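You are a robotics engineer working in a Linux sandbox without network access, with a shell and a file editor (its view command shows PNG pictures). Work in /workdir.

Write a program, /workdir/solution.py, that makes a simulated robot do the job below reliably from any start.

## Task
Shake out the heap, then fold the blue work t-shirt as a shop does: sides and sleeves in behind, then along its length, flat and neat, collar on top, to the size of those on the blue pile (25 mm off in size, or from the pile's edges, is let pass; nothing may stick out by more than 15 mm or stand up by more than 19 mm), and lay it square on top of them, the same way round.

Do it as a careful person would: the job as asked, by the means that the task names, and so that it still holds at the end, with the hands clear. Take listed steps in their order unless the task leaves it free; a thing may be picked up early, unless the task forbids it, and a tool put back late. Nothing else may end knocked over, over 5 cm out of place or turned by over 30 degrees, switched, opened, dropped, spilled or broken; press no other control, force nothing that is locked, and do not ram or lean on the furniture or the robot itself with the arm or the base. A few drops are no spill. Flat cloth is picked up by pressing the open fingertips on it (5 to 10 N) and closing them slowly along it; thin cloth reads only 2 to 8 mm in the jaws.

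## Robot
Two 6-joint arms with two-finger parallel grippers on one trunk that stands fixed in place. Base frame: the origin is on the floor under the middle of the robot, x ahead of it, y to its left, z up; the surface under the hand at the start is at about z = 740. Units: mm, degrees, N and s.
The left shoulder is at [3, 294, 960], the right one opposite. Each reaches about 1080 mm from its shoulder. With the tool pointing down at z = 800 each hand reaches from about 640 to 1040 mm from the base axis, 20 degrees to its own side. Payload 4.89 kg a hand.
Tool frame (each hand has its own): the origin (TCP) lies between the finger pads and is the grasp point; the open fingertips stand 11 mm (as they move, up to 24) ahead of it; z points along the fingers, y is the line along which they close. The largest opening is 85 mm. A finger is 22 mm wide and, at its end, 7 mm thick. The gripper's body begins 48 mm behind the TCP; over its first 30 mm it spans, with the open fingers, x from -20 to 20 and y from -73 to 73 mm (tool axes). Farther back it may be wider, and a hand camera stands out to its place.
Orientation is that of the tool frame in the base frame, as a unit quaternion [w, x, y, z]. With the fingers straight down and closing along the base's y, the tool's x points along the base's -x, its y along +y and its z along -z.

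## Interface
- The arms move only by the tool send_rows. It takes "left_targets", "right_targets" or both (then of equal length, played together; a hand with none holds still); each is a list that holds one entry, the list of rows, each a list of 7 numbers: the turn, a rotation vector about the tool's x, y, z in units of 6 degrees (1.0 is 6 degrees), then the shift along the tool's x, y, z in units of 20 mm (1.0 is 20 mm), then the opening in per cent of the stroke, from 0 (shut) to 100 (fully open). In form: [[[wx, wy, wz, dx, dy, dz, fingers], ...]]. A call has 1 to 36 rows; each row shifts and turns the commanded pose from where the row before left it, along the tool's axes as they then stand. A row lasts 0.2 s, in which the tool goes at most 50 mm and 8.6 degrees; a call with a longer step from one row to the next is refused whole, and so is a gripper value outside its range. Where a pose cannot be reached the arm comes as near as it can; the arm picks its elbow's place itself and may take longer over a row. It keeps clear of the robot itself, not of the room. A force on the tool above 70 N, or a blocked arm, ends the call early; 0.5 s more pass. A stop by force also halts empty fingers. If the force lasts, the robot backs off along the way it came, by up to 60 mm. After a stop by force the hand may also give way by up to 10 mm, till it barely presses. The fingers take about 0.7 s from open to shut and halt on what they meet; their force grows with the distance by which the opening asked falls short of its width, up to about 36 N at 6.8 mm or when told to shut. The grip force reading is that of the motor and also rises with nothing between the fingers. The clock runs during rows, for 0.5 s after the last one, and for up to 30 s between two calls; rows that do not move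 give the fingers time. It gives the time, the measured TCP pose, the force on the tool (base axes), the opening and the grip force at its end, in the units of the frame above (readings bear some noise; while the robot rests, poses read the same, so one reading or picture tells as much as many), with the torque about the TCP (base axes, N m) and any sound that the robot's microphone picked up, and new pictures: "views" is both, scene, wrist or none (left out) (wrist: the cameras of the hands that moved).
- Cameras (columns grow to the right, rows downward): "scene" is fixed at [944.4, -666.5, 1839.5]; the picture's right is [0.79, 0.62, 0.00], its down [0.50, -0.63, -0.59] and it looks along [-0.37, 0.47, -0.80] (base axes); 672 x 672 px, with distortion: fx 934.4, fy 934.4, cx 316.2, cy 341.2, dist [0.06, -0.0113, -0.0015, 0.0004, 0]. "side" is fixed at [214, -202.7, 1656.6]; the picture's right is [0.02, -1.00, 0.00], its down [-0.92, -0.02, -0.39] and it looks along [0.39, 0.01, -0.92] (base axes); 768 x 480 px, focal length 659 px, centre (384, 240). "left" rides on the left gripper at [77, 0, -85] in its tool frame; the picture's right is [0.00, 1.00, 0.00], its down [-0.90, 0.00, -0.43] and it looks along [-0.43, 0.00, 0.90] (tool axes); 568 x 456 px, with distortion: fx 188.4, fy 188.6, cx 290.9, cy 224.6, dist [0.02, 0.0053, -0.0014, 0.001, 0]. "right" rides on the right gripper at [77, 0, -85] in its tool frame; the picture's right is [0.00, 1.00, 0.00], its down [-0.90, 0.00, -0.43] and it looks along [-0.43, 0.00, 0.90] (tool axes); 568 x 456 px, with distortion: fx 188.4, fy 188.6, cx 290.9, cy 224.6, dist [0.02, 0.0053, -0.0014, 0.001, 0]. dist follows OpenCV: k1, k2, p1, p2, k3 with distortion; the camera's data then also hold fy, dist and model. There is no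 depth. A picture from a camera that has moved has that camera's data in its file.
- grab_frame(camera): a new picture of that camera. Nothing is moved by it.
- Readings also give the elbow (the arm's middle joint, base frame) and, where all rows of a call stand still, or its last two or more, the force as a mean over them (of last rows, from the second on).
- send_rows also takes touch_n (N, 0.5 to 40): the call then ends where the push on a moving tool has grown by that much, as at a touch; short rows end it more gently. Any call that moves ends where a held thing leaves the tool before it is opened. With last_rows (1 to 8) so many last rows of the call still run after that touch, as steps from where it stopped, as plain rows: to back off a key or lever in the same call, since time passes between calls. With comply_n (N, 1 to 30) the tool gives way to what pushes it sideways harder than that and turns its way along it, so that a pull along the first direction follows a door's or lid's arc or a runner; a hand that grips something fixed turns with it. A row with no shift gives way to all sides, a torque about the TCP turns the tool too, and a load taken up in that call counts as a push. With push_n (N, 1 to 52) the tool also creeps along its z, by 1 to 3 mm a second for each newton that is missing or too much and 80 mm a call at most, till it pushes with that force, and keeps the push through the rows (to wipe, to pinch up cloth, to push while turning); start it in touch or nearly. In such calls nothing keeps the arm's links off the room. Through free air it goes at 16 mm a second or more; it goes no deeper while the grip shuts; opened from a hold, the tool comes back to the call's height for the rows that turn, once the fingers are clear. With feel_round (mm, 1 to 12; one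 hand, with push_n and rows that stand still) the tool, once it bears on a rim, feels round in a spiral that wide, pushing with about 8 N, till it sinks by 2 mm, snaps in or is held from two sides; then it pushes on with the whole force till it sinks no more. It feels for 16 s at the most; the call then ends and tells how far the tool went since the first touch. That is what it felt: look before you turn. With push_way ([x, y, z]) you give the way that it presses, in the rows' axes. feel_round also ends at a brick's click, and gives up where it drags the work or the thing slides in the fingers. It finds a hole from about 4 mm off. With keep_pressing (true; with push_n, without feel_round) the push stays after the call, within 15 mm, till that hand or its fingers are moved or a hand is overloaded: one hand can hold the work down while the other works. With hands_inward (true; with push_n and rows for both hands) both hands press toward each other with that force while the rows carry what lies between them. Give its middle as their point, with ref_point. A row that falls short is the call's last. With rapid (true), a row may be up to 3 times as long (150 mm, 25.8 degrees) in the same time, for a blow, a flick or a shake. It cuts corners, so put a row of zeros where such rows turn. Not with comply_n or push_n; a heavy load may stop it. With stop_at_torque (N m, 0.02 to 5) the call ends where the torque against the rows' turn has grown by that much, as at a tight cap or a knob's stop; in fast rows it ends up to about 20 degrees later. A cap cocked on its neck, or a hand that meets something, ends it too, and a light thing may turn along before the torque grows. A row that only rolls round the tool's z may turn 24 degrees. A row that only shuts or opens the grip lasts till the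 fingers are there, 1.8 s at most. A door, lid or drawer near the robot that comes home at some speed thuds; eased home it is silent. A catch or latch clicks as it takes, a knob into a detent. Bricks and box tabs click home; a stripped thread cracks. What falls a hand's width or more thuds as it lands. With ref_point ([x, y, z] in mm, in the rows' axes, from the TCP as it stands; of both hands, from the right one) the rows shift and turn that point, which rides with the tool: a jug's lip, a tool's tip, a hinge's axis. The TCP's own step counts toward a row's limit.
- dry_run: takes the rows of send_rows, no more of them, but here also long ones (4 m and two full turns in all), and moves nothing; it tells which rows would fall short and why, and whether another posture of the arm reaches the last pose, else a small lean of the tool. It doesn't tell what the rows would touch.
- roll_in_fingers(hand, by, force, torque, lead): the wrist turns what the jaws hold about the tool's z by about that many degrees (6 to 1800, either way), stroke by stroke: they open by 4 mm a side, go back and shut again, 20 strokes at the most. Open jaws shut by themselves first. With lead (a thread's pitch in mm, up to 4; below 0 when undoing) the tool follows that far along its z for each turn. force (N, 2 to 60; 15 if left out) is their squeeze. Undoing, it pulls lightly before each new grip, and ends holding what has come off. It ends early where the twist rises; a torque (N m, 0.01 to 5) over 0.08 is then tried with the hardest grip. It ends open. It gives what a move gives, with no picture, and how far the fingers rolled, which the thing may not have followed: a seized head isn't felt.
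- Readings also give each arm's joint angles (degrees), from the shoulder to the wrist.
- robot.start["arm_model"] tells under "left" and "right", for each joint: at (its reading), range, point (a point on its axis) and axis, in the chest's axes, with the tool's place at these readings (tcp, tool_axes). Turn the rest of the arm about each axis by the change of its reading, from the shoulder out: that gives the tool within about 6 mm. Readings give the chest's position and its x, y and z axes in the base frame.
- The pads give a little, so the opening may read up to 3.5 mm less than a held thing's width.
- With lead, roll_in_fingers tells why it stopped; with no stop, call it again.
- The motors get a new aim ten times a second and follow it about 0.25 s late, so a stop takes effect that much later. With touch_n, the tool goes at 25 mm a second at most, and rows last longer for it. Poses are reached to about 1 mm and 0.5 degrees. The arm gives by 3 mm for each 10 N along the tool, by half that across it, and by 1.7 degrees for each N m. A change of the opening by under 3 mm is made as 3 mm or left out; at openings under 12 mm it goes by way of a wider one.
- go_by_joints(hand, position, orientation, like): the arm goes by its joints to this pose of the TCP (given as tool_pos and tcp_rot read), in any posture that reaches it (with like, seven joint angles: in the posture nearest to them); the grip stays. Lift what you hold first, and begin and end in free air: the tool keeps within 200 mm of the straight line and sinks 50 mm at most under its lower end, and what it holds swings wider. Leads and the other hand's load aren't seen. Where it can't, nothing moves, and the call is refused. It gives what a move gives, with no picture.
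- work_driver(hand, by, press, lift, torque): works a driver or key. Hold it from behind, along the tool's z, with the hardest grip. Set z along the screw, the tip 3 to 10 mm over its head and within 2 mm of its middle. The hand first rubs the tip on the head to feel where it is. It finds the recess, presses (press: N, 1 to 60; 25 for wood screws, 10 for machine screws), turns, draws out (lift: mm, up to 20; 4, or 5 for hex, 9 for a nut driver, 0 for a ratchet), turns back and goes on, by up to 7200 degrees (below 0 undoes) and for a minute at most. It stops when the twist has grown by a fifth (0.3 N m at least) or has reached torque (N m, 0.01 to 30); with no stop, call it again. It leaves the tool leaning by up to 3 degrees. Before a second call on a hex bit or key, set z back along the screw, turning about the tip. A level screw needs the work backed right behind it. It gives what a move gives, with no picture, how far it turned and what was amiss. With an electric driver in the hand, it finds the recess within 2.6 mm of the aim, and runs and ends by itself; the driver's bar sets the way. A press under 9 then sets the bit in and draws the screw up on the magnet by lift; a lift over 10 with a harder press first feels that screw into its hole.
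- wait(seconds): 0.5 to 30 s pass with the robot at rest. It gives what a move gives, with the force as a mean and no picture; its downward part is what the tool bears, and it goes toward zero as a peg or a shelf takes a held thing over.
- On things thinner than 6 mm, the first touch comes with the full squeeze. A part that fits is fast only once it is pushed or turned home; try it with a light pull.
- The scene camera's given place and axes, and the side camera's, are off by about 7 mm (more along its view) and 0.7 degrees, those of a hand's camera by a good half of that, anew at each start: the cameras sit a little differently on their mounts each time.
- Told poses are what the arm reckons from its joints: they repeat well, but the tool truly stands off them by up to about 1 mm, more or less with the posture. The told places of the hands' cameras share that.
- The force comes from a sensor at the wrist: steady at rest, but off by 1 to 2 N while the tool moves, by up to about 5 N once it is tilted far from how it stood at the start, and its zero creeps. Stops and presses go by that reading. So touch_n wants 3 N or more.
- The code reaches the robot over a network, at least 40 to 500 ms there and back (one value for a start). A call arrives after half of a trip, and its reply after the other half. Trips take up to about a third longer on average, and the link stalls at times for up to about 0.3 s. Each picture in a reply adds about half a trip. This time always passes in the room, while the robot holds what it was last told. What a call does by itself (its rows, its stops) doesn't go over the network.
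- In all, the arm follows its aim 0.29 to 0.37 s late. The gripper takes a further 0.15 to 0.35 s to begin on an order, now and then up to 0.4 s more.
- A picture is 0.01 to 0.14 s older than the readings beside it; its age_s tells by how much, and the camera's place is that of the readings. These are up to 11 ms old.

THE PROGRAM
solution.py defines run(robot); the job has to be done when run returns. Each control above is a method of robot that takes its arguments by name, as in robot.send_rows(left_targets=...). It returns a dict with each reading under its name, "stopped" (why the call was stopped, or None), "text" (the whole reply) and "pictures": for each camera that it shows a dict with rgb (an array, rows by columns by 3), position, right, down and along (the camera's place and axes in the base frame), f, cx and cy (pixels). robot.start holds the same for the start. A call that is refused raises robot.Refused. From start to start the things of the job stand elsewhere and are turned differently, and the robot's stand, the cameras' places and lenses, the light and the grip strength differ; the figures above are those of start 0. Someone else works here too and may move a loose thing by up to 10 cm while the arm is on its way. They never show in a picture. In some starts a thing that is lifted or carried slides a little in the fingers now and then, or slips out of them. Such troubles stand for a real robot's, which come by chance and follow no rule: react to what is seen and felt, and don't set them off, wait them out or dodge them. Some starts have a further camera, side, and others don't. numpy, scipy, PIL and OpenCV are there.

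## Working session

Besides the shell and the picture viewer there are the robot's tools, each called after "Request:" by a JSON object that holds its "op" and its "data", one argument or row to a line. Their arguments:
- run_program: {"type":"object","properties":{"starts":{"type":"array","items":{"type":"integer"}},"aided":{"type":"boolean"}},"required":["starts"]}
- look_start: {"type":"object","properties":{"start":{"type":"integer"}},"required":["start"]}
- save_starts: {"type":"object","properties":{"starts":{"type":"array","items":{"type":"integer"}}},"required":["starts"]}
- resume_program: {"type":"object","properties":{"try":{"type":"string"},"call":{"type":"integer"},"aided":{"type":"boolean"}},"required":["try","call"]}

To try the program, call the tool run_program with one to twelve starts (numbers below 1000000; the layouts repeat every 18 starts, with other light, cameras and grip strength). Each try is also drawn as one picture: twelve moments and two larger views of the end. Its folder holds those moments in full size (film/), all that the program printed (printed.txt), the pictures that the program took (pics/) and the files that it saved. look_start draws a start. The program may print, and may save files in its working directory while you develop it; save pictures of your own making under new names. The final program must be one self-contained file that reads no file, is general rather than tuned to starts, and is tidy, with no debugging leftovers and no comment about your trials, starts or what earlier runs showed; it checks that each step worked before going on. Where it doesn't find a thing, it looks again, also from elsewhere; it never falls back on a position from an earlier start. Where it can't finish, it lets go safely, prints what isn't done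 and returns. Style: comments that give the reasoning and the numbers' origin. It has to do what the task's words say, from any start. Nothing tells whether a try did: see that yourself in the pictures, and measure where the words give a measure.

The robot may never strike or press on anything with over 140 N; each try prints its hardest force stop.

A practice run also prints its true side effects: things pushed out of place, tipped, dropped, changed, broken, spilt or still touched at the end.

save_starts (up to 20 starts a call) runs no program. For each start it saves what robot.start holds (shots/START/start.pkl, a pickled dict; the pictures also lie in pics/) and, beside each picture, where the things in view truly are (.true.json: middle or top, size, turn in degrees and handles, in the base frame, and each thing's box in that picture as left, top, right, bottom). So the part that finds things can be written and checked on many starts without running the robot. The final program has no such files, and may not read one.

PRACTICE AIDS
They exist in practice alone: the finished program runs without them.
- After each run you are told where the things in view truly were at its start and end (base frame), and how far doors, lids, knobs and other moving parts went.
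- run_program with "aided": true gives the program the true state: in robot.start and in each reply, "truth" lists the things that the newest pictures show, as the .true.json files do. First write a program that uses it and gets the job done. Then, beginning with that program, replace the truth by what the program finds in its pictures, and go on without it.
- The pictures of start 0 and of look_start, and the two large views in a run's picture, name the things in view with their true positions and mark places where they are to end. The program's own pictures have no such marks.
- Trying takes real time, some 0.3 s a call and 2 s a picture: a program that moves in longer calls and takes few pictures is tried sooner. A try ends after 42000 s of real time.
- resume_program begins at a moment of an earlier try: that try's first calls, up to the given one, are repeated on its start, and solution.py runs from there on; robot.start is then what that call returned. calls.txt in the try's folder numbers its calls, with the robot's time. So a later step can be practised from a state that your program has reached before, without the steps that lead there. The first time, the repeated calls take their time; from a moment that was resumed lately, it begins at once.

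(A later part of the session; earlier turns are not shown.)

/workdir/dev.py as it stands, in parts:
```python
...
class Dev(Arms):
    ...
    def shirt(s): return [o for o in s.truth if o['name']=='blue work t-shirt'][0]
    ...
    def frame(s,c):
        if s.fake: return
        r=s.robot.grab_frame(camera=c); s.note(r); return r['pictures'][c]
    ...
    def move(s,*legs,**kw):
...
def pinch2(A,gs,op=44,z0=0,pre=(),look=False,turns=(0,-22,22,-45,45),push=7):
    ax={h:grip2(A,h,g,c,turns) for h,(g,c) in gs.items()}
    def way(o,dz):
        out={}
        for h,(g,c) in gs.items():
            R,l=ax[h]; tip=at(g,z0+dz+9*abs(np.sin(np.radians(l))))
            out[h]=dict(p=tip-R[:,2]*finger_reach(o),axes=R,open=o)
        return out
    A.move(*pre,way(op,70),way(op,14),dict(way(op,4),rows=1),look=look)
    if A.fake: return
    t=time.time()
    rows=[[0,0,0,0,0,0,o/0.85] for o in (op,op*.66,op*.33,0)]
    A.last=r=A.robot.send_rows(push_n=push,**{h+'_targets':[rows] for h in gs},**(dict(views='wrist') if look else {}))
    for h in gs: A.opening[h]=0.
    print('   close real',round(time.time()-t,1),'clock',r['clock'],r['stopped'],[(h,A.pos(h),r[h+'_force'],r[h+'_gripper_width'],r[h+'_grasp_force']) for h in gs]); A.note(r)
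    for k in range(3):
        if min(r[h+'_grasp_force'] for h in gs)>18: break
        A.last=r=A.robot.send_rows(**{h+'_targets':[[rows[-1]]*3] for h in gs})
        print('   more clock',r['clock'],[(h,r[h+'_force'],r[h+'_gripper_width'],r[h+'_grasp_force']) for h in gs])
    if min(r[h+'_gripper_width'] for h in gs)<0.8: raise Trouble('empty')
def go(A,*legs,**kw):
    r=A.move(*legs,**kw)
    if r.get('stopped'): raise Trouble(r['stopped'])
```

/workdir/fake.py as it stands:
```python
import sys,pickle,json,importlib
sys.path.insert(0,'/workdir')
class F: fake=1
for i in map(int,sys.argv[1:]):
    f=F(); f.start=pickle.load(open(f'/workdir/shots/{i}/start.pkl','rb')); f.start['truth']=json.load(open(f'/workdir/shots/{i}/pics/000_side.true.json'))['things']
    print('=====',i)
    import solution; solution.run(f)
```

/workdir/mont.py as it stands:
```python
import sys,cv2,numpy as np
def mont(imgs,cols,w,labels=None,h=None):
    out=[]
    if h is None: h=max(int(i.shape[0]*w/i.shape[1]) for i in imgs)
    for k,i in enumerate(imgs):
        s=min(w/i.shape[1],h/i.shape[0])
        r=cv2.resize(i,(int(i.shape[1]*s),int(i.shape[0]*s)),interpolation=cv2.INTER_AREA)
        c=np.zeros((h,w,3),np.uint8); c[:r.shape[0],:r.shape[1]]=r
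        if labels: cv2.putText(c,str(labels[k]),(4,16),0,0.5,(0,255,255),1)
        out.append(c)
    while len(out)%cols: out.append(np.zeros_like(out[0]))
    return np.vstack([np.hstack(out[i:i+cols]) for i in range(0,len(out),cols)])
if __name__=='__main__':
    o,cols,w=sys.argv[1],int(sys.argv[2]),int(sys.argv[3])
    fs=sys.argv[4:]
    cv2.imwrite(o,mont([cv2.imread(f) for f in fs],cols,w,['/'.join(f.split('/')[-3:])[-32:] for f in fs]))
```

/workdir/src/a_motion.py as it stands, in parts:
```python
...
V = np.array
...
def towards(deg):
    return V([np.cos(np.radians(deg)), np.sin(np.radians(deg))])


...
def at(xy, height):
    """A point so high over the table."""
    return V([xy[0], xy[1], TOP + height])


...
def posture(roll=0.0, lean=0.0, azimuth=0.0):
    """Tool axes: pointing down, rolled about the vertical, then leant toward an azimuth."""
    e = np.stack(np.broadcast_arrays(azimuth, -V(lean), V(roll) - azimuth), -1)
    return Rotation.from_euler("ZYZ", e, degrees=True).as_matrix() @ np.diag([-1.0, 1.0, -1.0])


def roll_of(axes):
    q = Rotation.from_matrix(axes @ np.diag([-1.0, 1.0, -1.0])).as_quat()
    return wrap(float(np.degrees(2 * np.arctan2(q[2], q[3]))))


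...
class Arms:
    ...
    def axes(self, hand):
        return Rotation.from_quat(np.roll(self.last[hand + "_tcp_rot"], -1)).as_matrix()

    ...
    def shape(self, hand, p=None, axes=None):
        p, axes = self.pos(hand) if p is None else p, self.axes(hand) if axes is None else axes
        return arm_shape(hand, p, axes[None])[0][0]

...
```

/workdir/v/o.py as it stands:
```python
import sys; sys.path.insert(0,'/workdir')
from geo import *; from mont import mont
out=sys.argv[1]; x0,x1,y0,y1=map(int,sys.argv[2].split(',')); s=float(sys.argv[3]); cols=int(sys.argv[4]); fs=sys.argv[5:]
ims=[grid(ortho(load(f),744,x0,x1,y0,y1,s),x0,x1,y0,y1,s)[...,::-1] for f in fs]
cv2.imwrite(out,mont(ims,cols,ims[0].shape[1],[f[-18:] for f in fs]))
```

View /workdir/v/m.png

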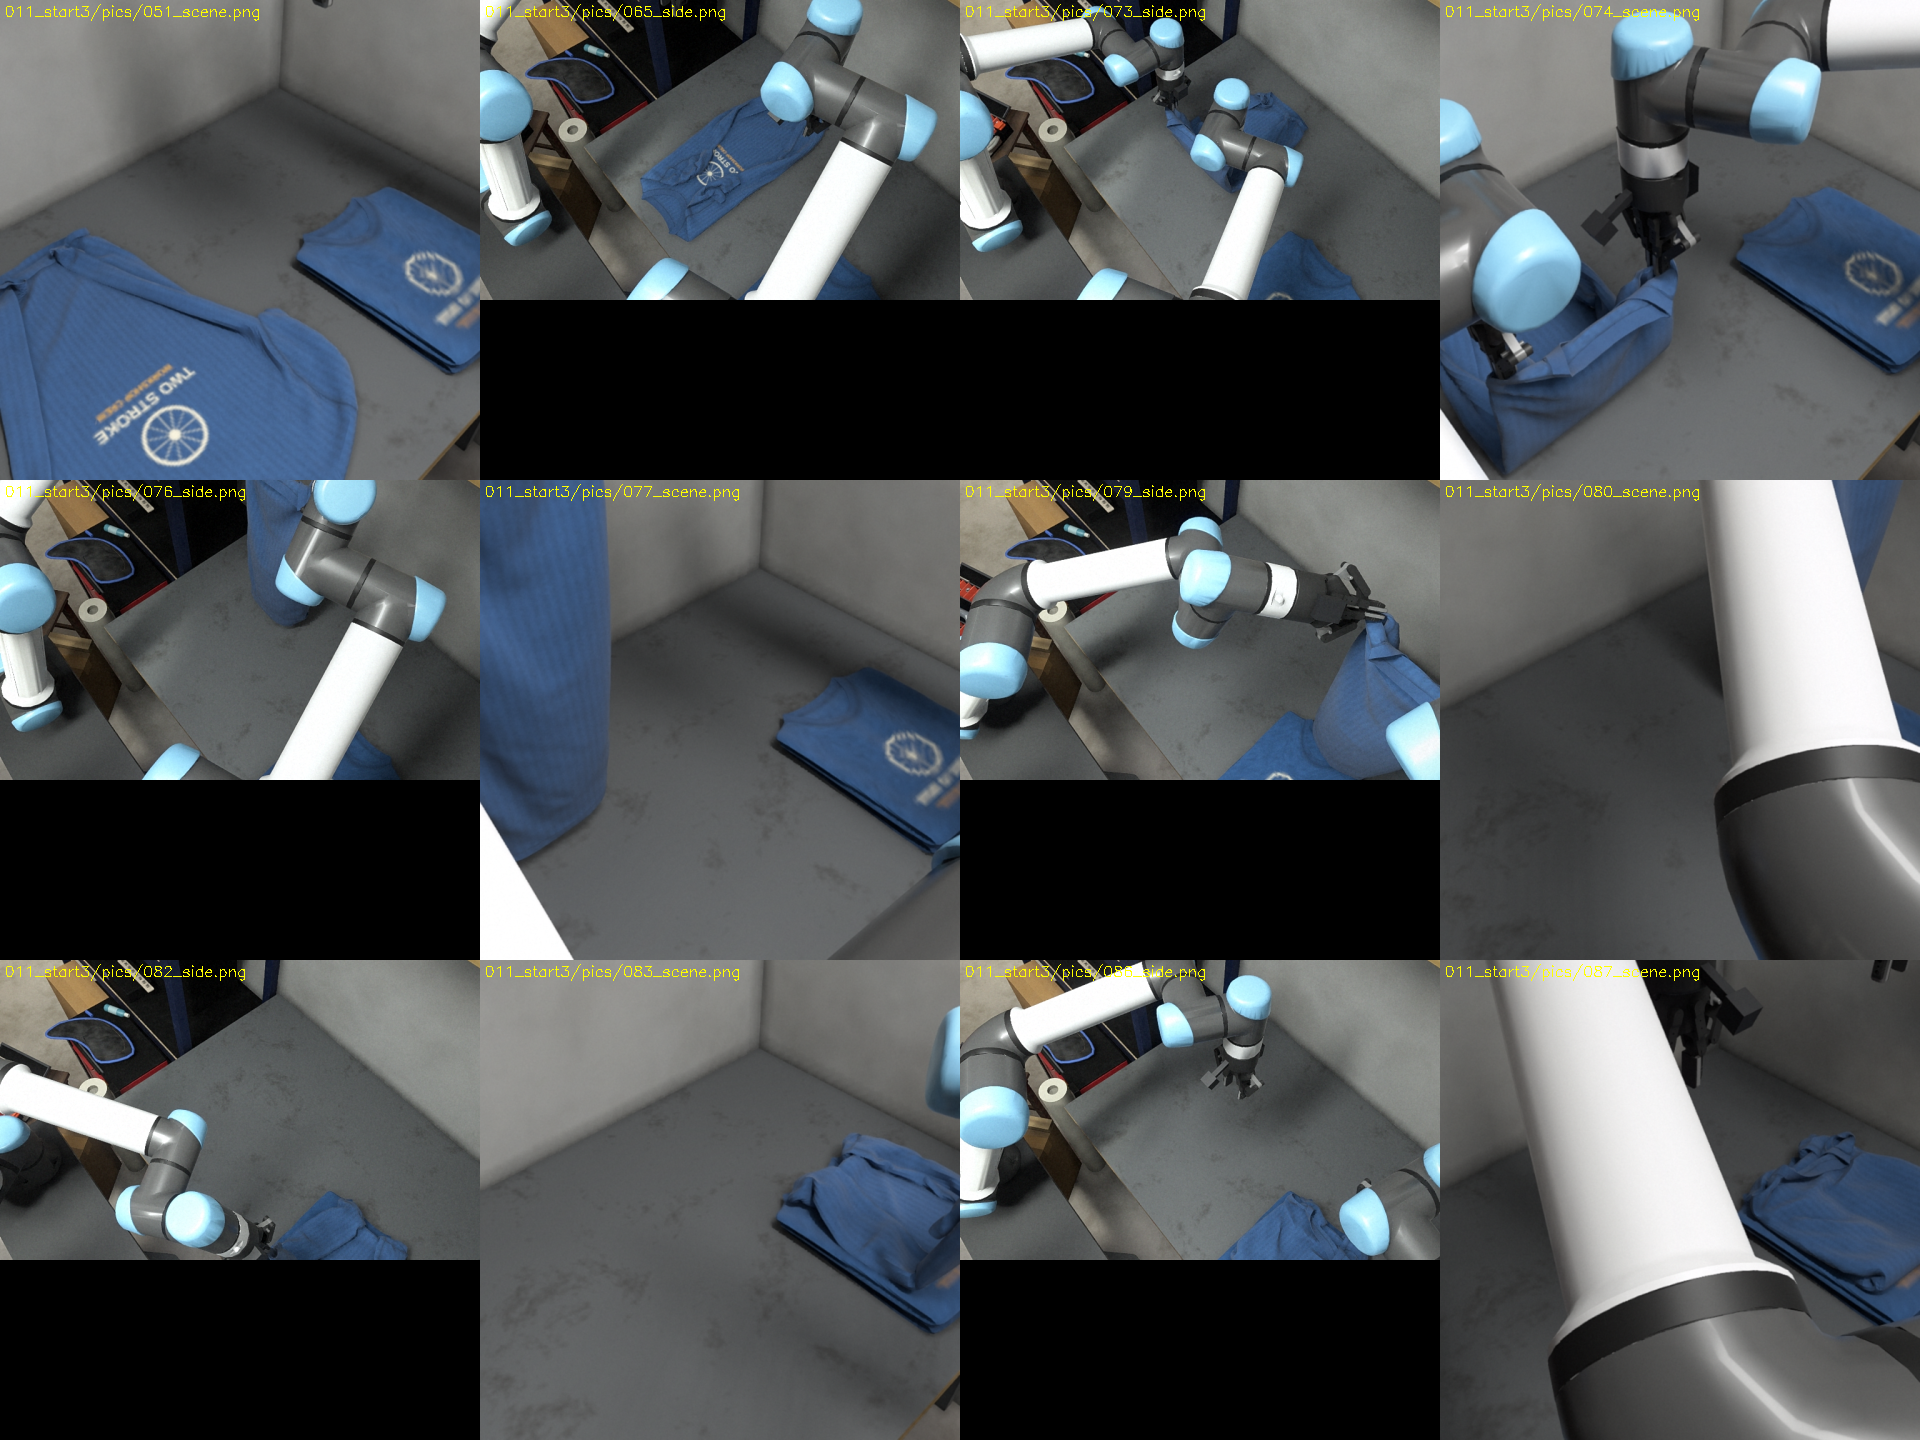

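```bash
cd /workdir && P=runs/011_start3/pics; python3 v/o.py v/m.png 300,1060,-120,400 1.2 2 $P/055_right.png $P/063_left.png; sed -i 's/ortho(load(f),744/ortho(load(f),float(__import__("os").environ.get("Z",744))/' v/o.py; Z=795 python3 v/o.py v/m1.png 300,810,-600,-120 0.8 2 $P/085_left.png $P/085_right.png;  python3 mont.py v/m2.png 4 480 $P/066_left.png $P/067_left.png $P/072_left.png $P/075_left.png $P/066_right.png $P/067_right.png $P/084_left.png $P/084_right.png; python3 -c "
import cv2,numpy as np
a=cv2.imread('v/m.png');b=cv2.imread('v/m1.png');h=max(a.shape[0],b.shape[0])
p=lambda i:np.pad(i,((0,h-i.shape[0]),(0,0),(0,0)))
cv2.imwrite('v/m.png',np.hstack([p(a),p(b)]))"
```

```text
(no output)
```

View /workdir/v/m.png

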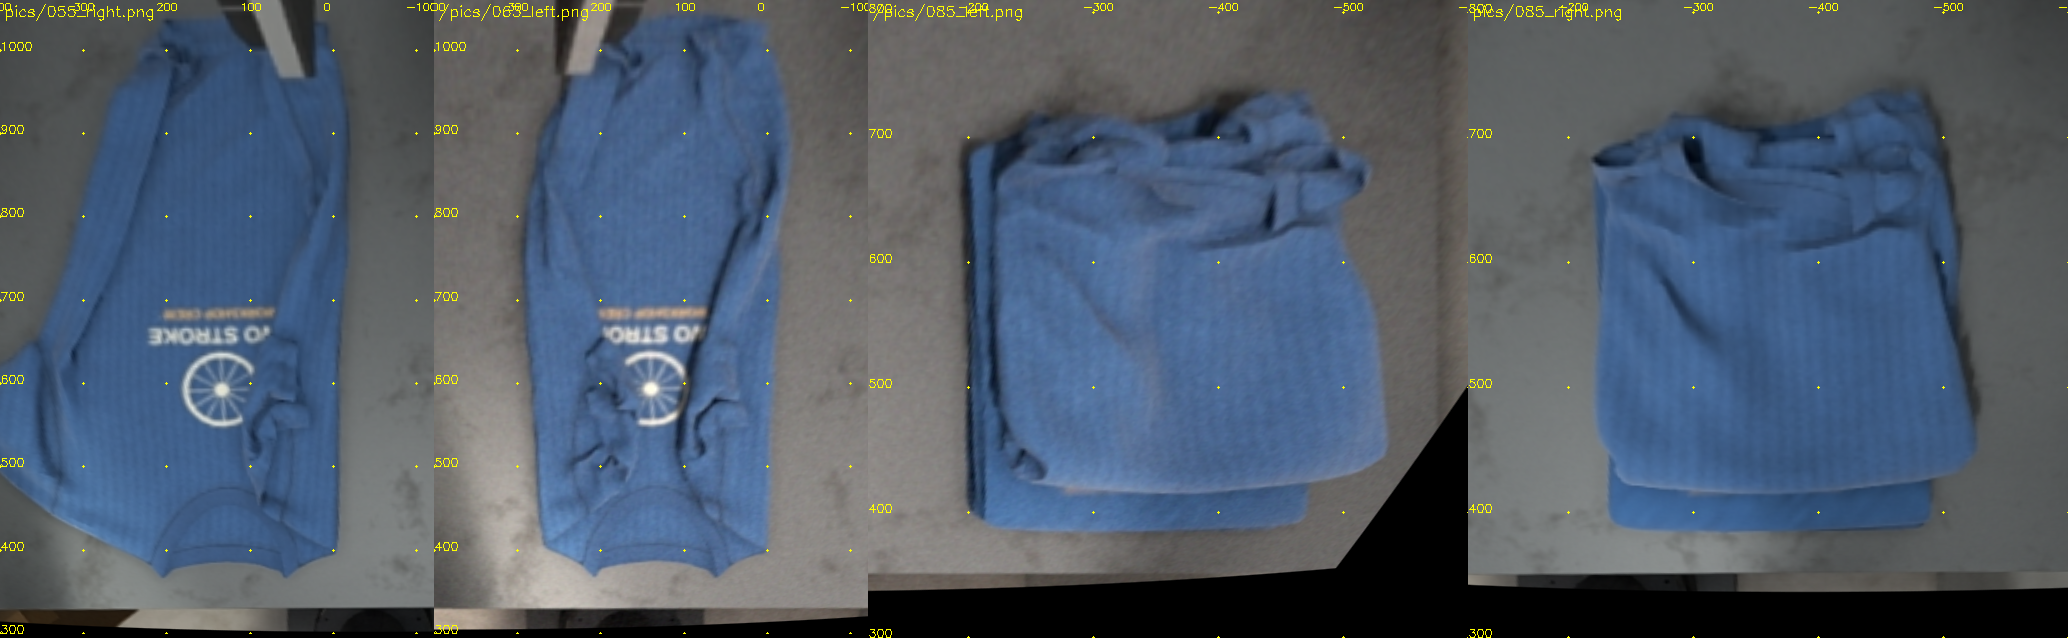

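View /workdir/v/m2.png

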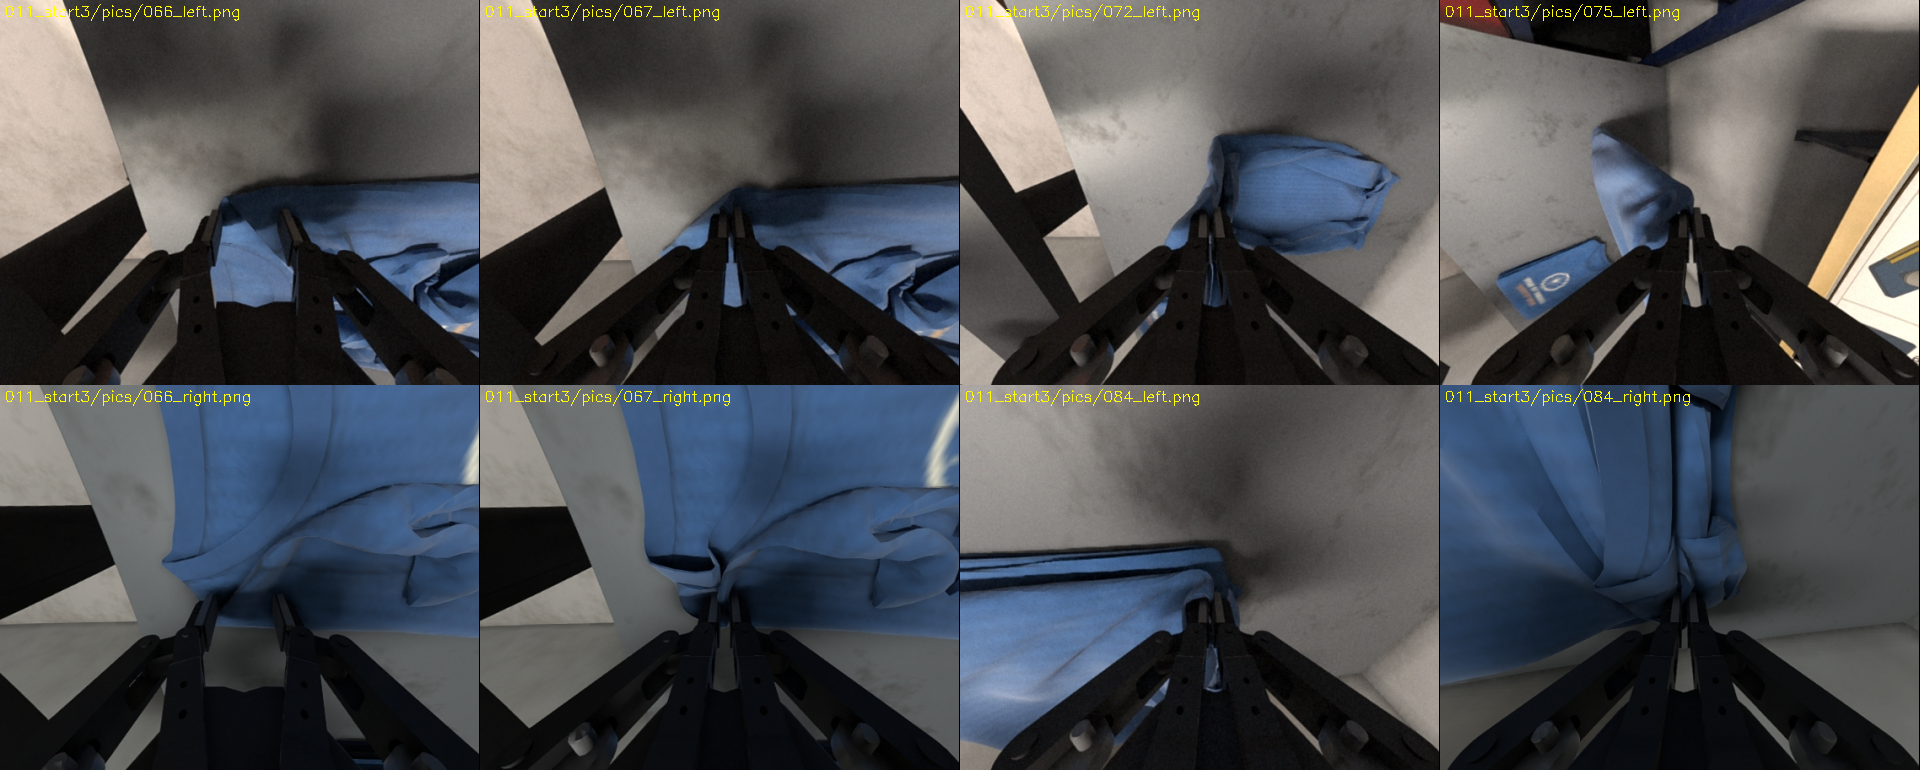

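```bash
cd /workdir && tail -n +36 runs/011_start3/calls.txt | tr '\n' ';'; python3 - <<'EOF'
s=open('dev.py').read()
s=s.replace("    rows=[[0,0,0,0,0,0,o/0.85] for o in (op,op*.66,op*.33,0)]","    rows=[[0,0,0,dx/20,0,0,o/0.85] for o,dx in ((op,0),(op*.75,1),(op*.5,-1),(op*.25,1),(0,-1),(0,0))]")
s=s.replace("    for k in range(3):\n        if min(r[h+'_grasp_force'] for h in gs)>18: break","    for k in range(2):\n        if max(r[h+'_gripper_width'] for h in gs)<8 or min(r[h+'_grasp_force'] for h in gs)>18: break")
open('dev.py','w').write(s)
EOF
cat > solution.py <<'EOF'
import sys; sys.path.insert(0,'/workdir')
from dev import *
def run(robot):
    A=Dev(robot); print('start',time.strftime('%T')); fake=A.fake
    A.corner=X0,YL=(322,500)
    T=lambda x,y,z: V([X0+x,YL-y,740.+z])
    P=lambda *a,**k: dict(p=T(*a),**k)
    a=V([1.,0]); u=V([0,1.]); N=V([372.,130])
    def pair(m,z,w,**k): return dict(left=dict(p=at(m+u*w,z)),right=dict(p=at(m-u*w,z)),**k)
    def both(**k): return dict(left=k,right=k)
    def lookpose(x,yl,yr,z): return dict(left=dict(p=at((x,yl),z),axes=posture()),right=dict(p=at((x,yr),z),axes=posture()))
    pinch2(A,dict(left=(V([995,232.]),90),right=(V([1000,0.]),-90)),op=50,z0=4,turns=(0,-15,15),look=True)
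    legs=[]
    for t in np.linspace(0,np.pi,7)[1:]:
        legs.append(pair(V([752+245*np.cos(t),116+14*t/np.pi]),24+10+18*t/np.pi+190*np.sin(t),116,step=35))
    legs[-1]['left']['axes']=legs[-1]['right']['axes']=posture()
    go(A,*legs,look=True)
    go(A,dict(both(open=50),rows=4),pair(V([490,130]),140,130),lookpose(620,330,-70,400),look=True); A.frame('side')
    pinch2(A,dict(left=(V([738,130+112.]),0),right=(V([738,130-112.]),0)),op=60,z0=6,turns=(0,),look=True)
    pc=V([555.,-354]); w=112
    go(A,pair(V([725,130]),70,w,step=25),pair(V([450,130]),370,w,step=30),pair(V([440,130]),460,w,step=25),look=True); A.frame('scene')
    go(A,pair(pc+a*186,470,w,step=25),dict(left={},rows=6),look=True); A.frame('scene')
    go(A,pair(pc+a*186,40+24+350,w,step=20),pair(pc-a*150,40+24+35,w,step=30),pair(pc-a*175,40+24+12,w,step=15),look=True); A.frame('side')
    go(A,dict(both(open=60),rows=4),pair(pc-a*195,170,w),lookpose(620,-150,-520,330),look=True); A.frame('side'); A.frame('scene')
    print('end',time.strftime('%T'))
EOF
python3 fake.py 3
```

```text
36 103.3 s grab_frame;37 107.0 s send_rows;38 109.9 s send_rows;39 116.6 s send_rows;40 120.2 s send_rows;41 127.5 s send_rows;42 128.8 s send_rows;43 130.0 s send_rows;44 131.3 s send_rows;45 137.8 s send_rows;46 137.9 s grab_frame;47 142.4 s send_rows;48 150.4 s send_rows;49 151.7 s send_rows;50 152.9 s send_rows;51 154.2 s send_rows;52 156.7 s send_rows;53 156.8 s grab_frame;54 156.9 s grab_frame;55 162.2 s send_rows;56 162.3 s grab_frame;57 162.4 s grab_frame;58 168.5 s send_rows;59 168.7 s grab_frame;60 168.8 s grab_frame;61 172.9 s send_rows;62 173.0 s grab_frame;63 173.1 s grab_frame;64 176.8 s send_rows;65 181.7 s send_rows;66 181.8 s grab_frame;67 181.9 s grab_frame;===== 3
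start 21:33:49
   grip left [995. 232.] roll,lean,turn [-15.  12. -15.] cost 1.8
   grip right [1000.    0.] roll,lean,turn [15. 36. 15.] cost 14.7
-- rows 15 {'room': 52, 'limits': 37, 'arms': 109} cpu 0.05 maxlean {'left': 12, 'right': 36}
-- rows 23 {'room': 65, 'limits': 57, 'arms': 88} cpu 0.06 maxlean {'left': 12, 'right': 36}
-- rows 14 {'room': 100, 'limits': 109, 'arms': 88} cpu 0.03 maxlean {'left': 0, 'right': 0}
   grip left [738. 242.] roll,lean,turn [90.  0.  0.] cost 0.6
   grip right [738.  18.] roll,lean,turn [90.  0.  0.] cost 0.6
-- rows 15 {'room': 67, 'limits': 210, 'arms': 76} cpu 0.02 maxlean {'left': 0, 'right': 0}
-- rows 21 {'room': 72, 'limits': 170, 'arms': 76} cpu 0.05 maxlean {'left': 0, 'right': 0}
-- rows 30 {'room': 53, 'limits': 90, 'arms': 76} cpu 0.05 maxlean {'left': 48, 'right': 12}
-- rows 24 {'room': 53, 'limits': 53, 'arms': 68} cpu 0.06 maxlean {'left': 44, 'right': 12}
-- rows 18 {'room': -20, 'limits': 52, 'arms': 68} cpu 0.03 maxlean {'left': 12, 'right': 12}
end 21:33:49
```

```bash
cd /workdir && sed -i 's/lookpose(620,-150,-520,330)/lookpose(620,-160,-430,330)/' solution.py && python3 fake.py 3 | tail -3
```

```text
-- rows 24 {'room': 53, 'limits': 53, 'arms': 68} cpu 0.05 maxlean {'left': 44, 'right': 12}
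-- rows 18 {'room': 46, 'limits': 55, 'arms': 77} cpu 0.03 maxlean {'left': 12, 'right': 12}
end 21:33:59
```

Request:
{"op": "resume_program", "data": {
  "try": "011_start3",
  "call": 46,
  "aided": true
}}

```text
start 3: the program crashed; ended at 144 s after 2 calls; force stops 0; side effects: work tee is still touched; picture: runs/012_start3/film.png
truly, at the start (base frame, mm): blue work t-shirt middle [557.0, 41.0, 780.0], its own corners (two of the hem, then the upper outer ends) [[440.0, 61.0, 742.0], [570.0, 59.0, 742.0], [445.0, -54.0, 741.0], [490.0, 117.0, 741.0]], the middle of its top edge [687.0, 3.0, 745.0], 13% lying open; folded blue work t-shirt middle [555.0, -354.0, 769.0], turned -89.0 degrees; folded blue work t-shirt middle [561.0, -361.0, 749.0], turned -92.0 degrees
truly, at the end (base frame, mm): blue work t-shirt middle [692.0, 133.0, 749.0], its own corners (two of the hem, then the upper outer ends) [[1020.0, 56.0, 759.0], [1003.0, 226.0, 746.0], [566.0, 213.0, 761.0], [578.0, 58.0, 764.0]], the middle of its top edge [384.0, 133.0, 742.0], 54% lying open
start 21:42:11
   grip left [995. 232.] roll,lean,turn [-15.  12. -15.] cost 1.8
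   grip right [1000.    0.] roll,lean,turn [15. 36. 15.] cost 14.7
-- rows 15 {'room': 47, 'limits': 37, 'arms': 109} cpu 0.06 maxlean {'left': 12, 'right': 36}
   real 18.4 clock 141.8  
   left is [990.1 234.  770.5] err [-0.7  0.9  0.2] F [-0.4, 0.8, 1.3] w 50.4 0.3
   right is [989.7  -4.5 770.7] err [ 1.6 -1.3  0.5] F [0.3, 0.8, -0.7] w 49.9 0.1
   truth [[1005, 78, 757], [995, 203, 750], [565, 213, 761], [577, 58, 764]] neck [384.0, 133.0, 742.0] open 0.53 top 787.0
   close real 45.2 clock 143.7 None [('left', array([990.5, 233.4, 769.5]), [-1.5, -0.4, 4.3], 0.0, 29.7), ('right', array([992. ,  -3. , 769.7]), [-1.3, 1.4, 3.7], 2.4, 36.5)]
   truth [[1020, 56, 759], [1003, 226, 746], [566, 213, 761], [578, 58, 764]] neck [384.0, 133.0, 742.0] open 0.54 top 787.0
Traceback (most recent call last):
  File "solution.py", line 12, in run
    pinch2(A,dict(left=(V([995,232.]),90),right=(V([1000,0.]),-90)),op=50,z0=4,turns=(0,-15,15),look=True)
    ~~~~~~^^^^^^^^^^^^^^^^^^^^^^^^^^^^^^^^^^^^^^^^^^^^^^^^^^^^^^^^^^^^^^^^^^^^^^^^^^^^^^^^^^^^^^^^^^^^^^^^
  File "/workdir/dev.py", line 77, in pinch2
    if min(r[h+'_gripper_width'] for h in gs)<0.8: raise Trouble('empty')
                                                   ^^^^^^^^^^^^^^^^^^^^^^
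dev.Trouble: empty
```

```bash
cd /workdir && P=runs/012_start3/pics; ls $P; python3 mont.py v/m.png 4 480 $(ls $P/*_left.png $P/*_right.png)
```

```text
067_side.json
067_side.png
068_left.json
068_left.png
068_right.json
068_right.png
069_left.json
069_left.png
069_right.json
069_right.png
```

View /workdir/v/m.png

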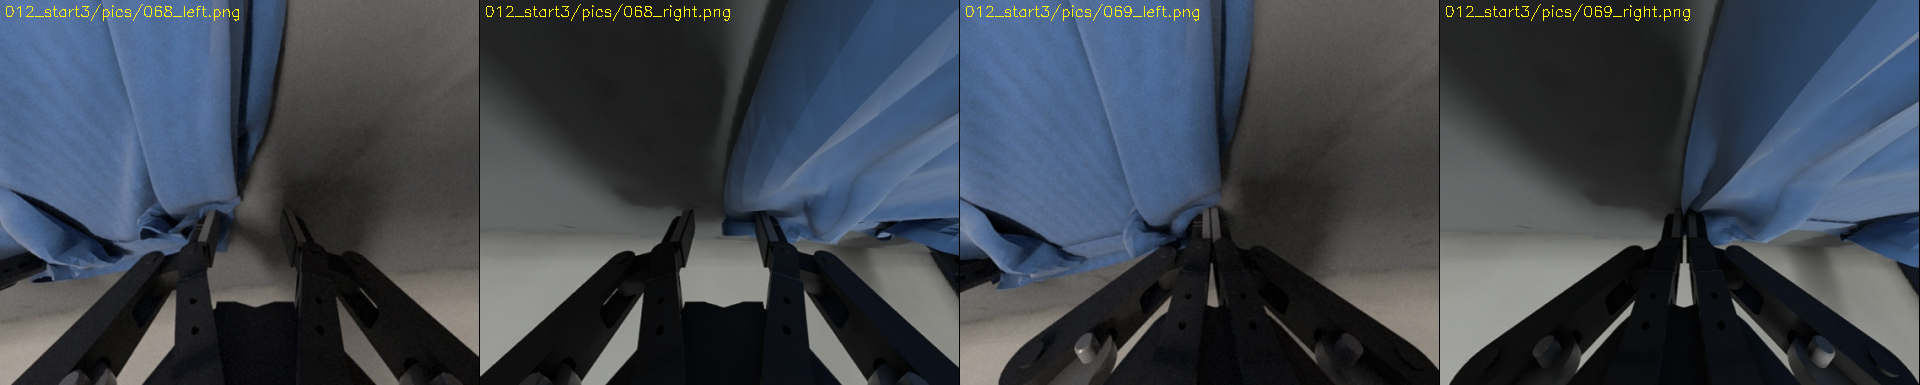

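```bash
cd /workdir && sed -i 's/V(\[995,232.\]),90),right=(V(\[1000,0.\]),-90)),op=50,z0=4/V([992,207.]),90),right=(V([1000,8.]),-90)),op=54,z0=-1/; s/116+14\*t\/np.pi\]),24+10+18\*t\/np.pi+190\*np.sin(t),116,/108+22*t\/np.pi]),24+10+18*t\/np.pi+190*np.sin(t),101,/' solution.py && python3 fake.py 3 | head -6
```

```text
===== 3
start 21:46:36
   grip left [992. 207.] roll,lean,turn [-15.  12. -15.] cost 2.2
   grip right [1000.    8.] roll,lean,turn [15. 36. 15.] cost 15.9
-- rows 15 {'room': 46, 'limits': 33, 'arms': 75} cpu 0.05 maxlean {'left': 12, 'right': 36}
-- rows 23 {'room': 73, 'limits': 51, 'arms': 58} cpu 0.05 maxlean {'left': 12, 'right': 36}
```

Request:
{"op": "resume_program", "data": {
  "try": "011_start3",
  "call": 46,
  "aided": true
}}

```text
start 3: the program crashed; ended at 163 s after 9 calls; force stops 0; side effects: work tee is still touched; picture: runs/013_start3/film.png
truly, at the start (base frame, mm): blue work t-shirt middle [557.0, 41.0, 780.0], its own corners (two of the hem, then the upper outer ends) [[440.0, 61.0, 742.0], [570.0, 59.0, 742.0], [445.0, -54.0, 741.0], [490.0, 117.0, 741.0]], the middle of its top edge [687.0, 3.0, 745.0], 13% lying open; folded blue work t-shirt middle [555.0, -354.0, 769.0], turned -89.0 degrees; folded blue work t-shirt middle [561.0, -361.0, 749.0], turned -92.0 degrees
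truly, at the end (base frame, mm): blue work t-shirt middle [576.0, 143.0, 754.0], its own corners (two of the hem, then the upper outer ends) [[523.0, 100.0, 787.0], [420.0, 254.0, 769.0], [575.0, 211.0, 758.0], [584.0, 66.0, 759.0]], the middle of its top edge [389.0, 138.0, 742.0], 30% lying open; folded blue work t-shirt middle [555.0, -354.0, 769.0], turned -89.0 degrees; folded blue work t-shirt middle [561.0, -361.0, 749.0], turned -92.0 degrees
 37.1)]
-- rows 23 {'room': 76, 'limits': 53, 'arms': 58} cpu 0.05 maxlean {'left': 12, 'right': 36}
   real 91.0 clock 152.1  
   left is [506.8 232.5 788.7] err [-0.2  1.5 -3.3] F [1.0, -0.9, 1.2] w 6.4 6.5
   right is [507.2  29.7 788.9] err [ 0.2  0.7 -3.1] F [1.0, -0.5, 1.5] w 3.5 36.6
   truth [[531, 78, 785], [515, 230, 785], [564, 212, 756], [578, 62, 759]] neck [384.0, 133.0, 742.0] open 0.28 top 795.0
-- rows 14 {'room': 96, 'limits': 111, 'arms': 58} cpu 0.03 maxlean {'left': 0, 'right': 1}
   real 58.6 clock 157.1  
   left is [ 618.1  329.3 1140.4] err [-1.9 -0.7  0.4] F [-0.2, 0.5, -0.1] w 50.4 0.1
   right is [ 619.7  -69.7 1139.8] err [-0.3  0.3 -0.2] F [0.2, -0.3, 0.0] w 50.4 0.2
   truth [[517, 97, 787], [407, 240, 764], [565, 211, 759], [578, 63, 759]] neck [384.0, 133.0, 742.0] open 0.29 top 794.0
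   truth [[517, 97, 787], [407, 240, 764], [565, 211, 759], [578, 63, 759]] neck [384.0, 133.0, 742.0] open 0.29 top 794.0
   grip left [738. 242.] roll,lean,turn [90.  0.  0.] cost 0.6
   grip right [738.  18.] roll,lean,turn [90.  0.  0.] cost 0.6
-- rows 15 {'room': 67, 'limits': 210, 'arms': 76} cpu 0.02 maxlean {'left': 0, 'right': 0}
   real 11.9 clock 160.9  
   left is [738.4 242.3 768.5] err [ 0.4  0.3 -0.5] F [-0.1, -0.1, 0.5] w 60.5 0.1
   right is [739.   18.8 770. ] err [1.  0.8 1. ] F [0.5, -0.3, 2.5] w 60.5 0.4
   truth [[517, 97, 788], [407, 241, 764], [565, 211, 759], [579, 63, 759]] neck [384.0, 133.0, 742.0] open 0.29 top 796.0
   close real 25.4 clock 162.8 None [('left', array([738. , 241.9, 766.5]), [-0.7, -0.7, 2.1], 0.8, 36.6), ('right', array([738.2,  18.4, 766.8]), [0.4, -0.4, 0.7], 0.0, 28.9)]
   truth [[523, 100, 787], [420, 254, 769], [575, 211, 758], [584, 66, 759]] neck [389.0, 138.0, 742.0] open 0.3 top 796.0
Traceback (most recent call last):
  File "solution.py", line 19, in run
    pinch2(A,dict(left=(V([738,130+112.]),0),right=(V([738,130-112.]),0)),op=60,z0=6,turns=(0,),look=True)
    ~~~~~~^^^^^^^^^^^^^^^^^^^^^^^^^^^^^^^^^^^^^^^^^^^^^^^^^^^^^^^^^^^^^^^^^^^^^^^^^^^^^^^^^^^^^^^^^^^^^^^^
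  File "/workdir/dev.py", line 77, in pinch2
    if min(r[h+'_gripper_width'] for h in gs)<0.8: raise Trouble('empty')
                                                   ^^^^^^^^^^^^^^^^^^^^^^
dev.Trouble: empty
```

```bash
cd /workdir && P=runs/013_start3/pics; ls $P | grep png | tr '\n' ' '; head -12 runs/013_start3/printed.txt | cut -c1-220; python3 mont.py v/m.png 6 330 $(ls $P/*_left.png) $(ls $P/*_right.png); python3 v/o.py v/m2.png 330,830,-60,340 0.8 2 $P/07[34]_left.png $P/07[34]_right.png
```

```text
068_side.png 069_left.png 069_right.png 070_left.png 070_right.png 074_left.png 074_right.png 075_left.png 075_right.png 077_side.png 078_left.png 078_right.png 079_left.png 079_right.png start 21:46:48
   grip left [992. 207.] roll,lean,turn [-15.  12. -15.] cost 2.2
   grip right [1000.    8.] roll,lean,turn [15. 36. 15.] cost 15.9
-- rows 15 {'room': 46, 'limits': 33, 'arms': 75} cpu 0.04 maxlean {'left': 12, 'right': 36}
   real 14.8 clock 141.7  
   left is [987.2 208.5 768.9] err [-0.8  0.4  4.3] F [-2.1, 0.1, 6.7] w 54.7 1.8
   right is [990.5   3.5 767.2] err [ 1.9 -1.4  2.6] F [0.6, 0.7, 2.6] w 54.1 0.2
   truth [[1006, 76, 756], [997, 194, 769], [565, 213, 761], [577, 58, 764]] neck [384.0, 133.0, 742.0] open 0.53 top 787.0
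   close real 46.4 clock 144.2 None [('left', array([987.1, 207.5, 772.8]), [-1.6, -1.6, 7.4], 8.3, 12.3), ('right', array([991.3,   5.2, 769.4]), [-2.2, 2.5, 7.8], 4.0, 36.5)]
   truth [[1015, 57, 755], [995, 202, 771], [566, 213, 761], [578, 58, 764]] neck [384.0, 133.0, 742.0] open 0.53 top 787.0
   more clock 145.5 [('left', [-1.4, -1.5, 7.6], 8.3, 12.1), ('right', [-2.3, 2.5, 8.1], 4.0, 37.0)]
   more clock 146.7 [('left', [-1.3, -1.8, 7.7], 8.3, 12.3), ('right', [-2.4, 2.5, 7.9], 4.0, 37.1)]
```

View /workdir/v/m.png

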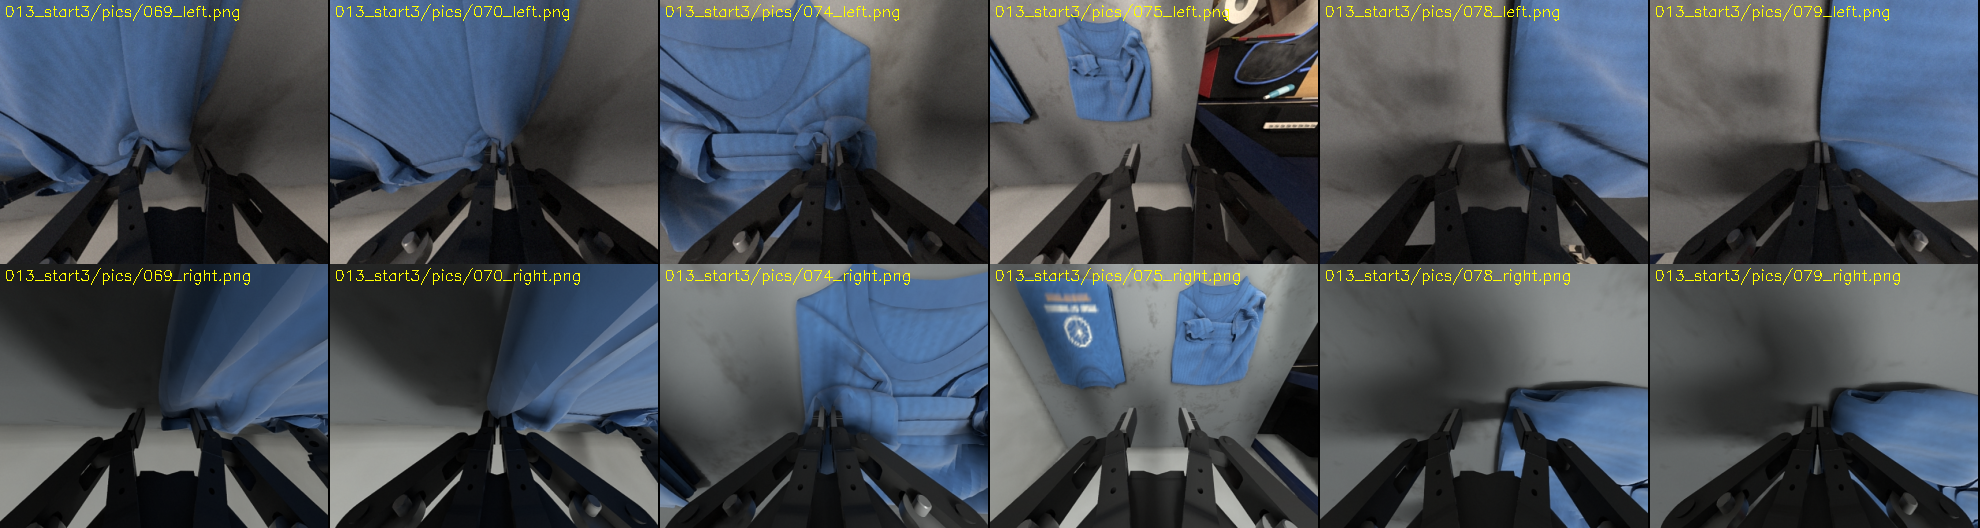

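```bash
cd /workdir && P=runs/013_start3/pics; Z=755 python3 v/o.py v/m2.png 330,830,-60,340 0.8 3 $P/075_left.png $P/075_right.png $P/077_side.png
```

```text
(no output)
```

View /workdir/v/m2.png

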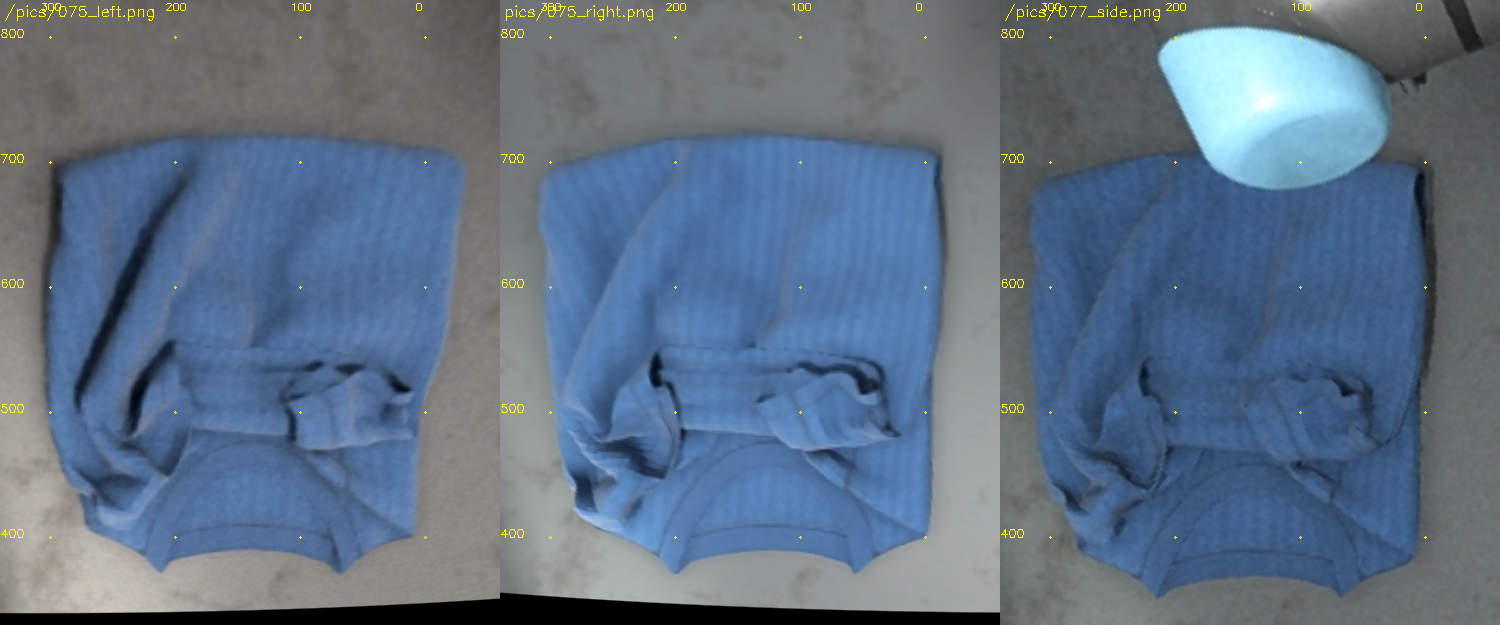

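```bash
cd /workdir && cat > solution.py <<'EOF'
import sys; sys.path.insert(0,'/workdir')
from dev import *
def run(robot):
    A=Dev(robot); print('start',time.strftime('%T')); fake=A.fake
    A.corner=X0,YL=(322,500)
    if fake:
        A.move(dict(left=dict(p=V([800,300,900.])),right=dict(p=V([800,-100,900.]))),dict(left=dict(p=V([998,350,770.])),right=dict(p=V([1001,-99,772.]))))
    a=V([1.,0]); u=V([0,1.])
    def pair(m,z,w,ang=90,roll=None,**k):
        d=towards(ang)*w; r={} if roll is None else dict(roll=roll)
        return dict(left=dict(p=at(m+d,z),**r),right=dict(p=at(m-d,z),**r),**k)
    def both(**k): return dict(left=k,right=k)
    def lookpose(x,yl,yr,z): return dict(left=dict(p=at((x,yl),z),axes=posture()),right=dict(p=at((x,yr),z),axes=posture()))
    go(A,dict(both(open=50),rows=4),pair(V([990,125]),110,225),lookpose(680,300,-100,550),look=True)
    t=A.shirt(); C=V(t['own_corners'])[:,:2]; N=V(t['neck'][:2])
    if fake: C=V([[1016,-97],[1010,378.]]); N=V([377,137.])
    hem=C[1]+(C[0]-C[1])*(97/475)-a*17; sh=N+u*140+a*48
    pinch2(A,dict(left=(hem,90),right=(sh,100)),op=44,z0=-1,turns=(0,),look=True)
    w=np.linalg.norm(hem-sh)/2+1; m=(hem+sh)/2
    rl,rr=roll_of(A.axes('left')),roll_of(A.axes('right')); print(rl,rr,w)
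    xn=X0+60; yc=YL-30-w
    def P(m,z,ang,**k):
        l=pair(m,z,w,ang,**k); l['left']['roll']=rl+ang; l['right']['roll']=rr+ang; return l
    go(A,P(m,60,0,step=20),P(m-u*60-a*30,180,8,step=30),P(V([660,170]),330,30,step=30),P(V([560,yc]),480,60,step=30),P(V([xn+71,yc]),570,90,step=25),dict(left={},rows=6),look=True); A.frame('side'); A.frame('scene')
    go(A,P(V([xn+71,yc]),24+490,90,step=20),P(V([xn+296,yc]),24+265,90,step=25),look=True); A.frame('scene')
    go(A,P(V([xn+45,yc]),24+25,90,step=25),P(V([xn+20,yc]),24+6,90,step=15),look=True); A.frame('side')
    go(A,dict(both(open=45),rows=4),P(V([xn,yc]),60,90,step=20),P(V([xn,yc]),140,90),lookpose(600,300,-50,450),look=True); A.frame('side'); A.frame('scene')
    print('end',time.strftime('%T'))
EOF
python3 fake.py 3
```

```text
===== 3
start 21:58:26
-- rows 14 {'room': 44, 'limits': 41, 'arms': 240} cpu 0.05 maxlean {'left': 24, 'right': 24}
-- rows 18 {'room': 46, 'limits': -6, 'arms': 240} cpu 0.05 maxlean {'left': 24, 'right': 24}
   grip left [994.2 281. ] roll,lean,turn [ 0. 12.  0.] cost 2.3
   grip right [425. 277.] roll,lean,turn [10.  0.  0.] cost 0.0
-- rows 19 {'room': 31, 'limits': 38, 'arms': -68} cpu 0.04 maxlean {'left': 12, 'right': 12}
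0.0 10.0 285.6196585871988
-- rows 47 {'room': 10, 'limits': 76, 'arms': -31} cpu 0.09 maxlean {'left': 24, 'right': 36}
-- rows 17 {'room': 20, 'limits': 175, 'arms': 423} cpu 0.03 maxlean {'left': 24, 'right': 12}
-- rows 18 {'room': 25, 'limits': 44, 'arms': 403} cpu 0.04 maxlean {'left': 22, 'right': 12}
-- rows 23 {'room': 75, 'limits': 39, 'arms': 206} cpu 0.04 maxlean {'left': 0, 'right': 12}
end 21:58:27
```

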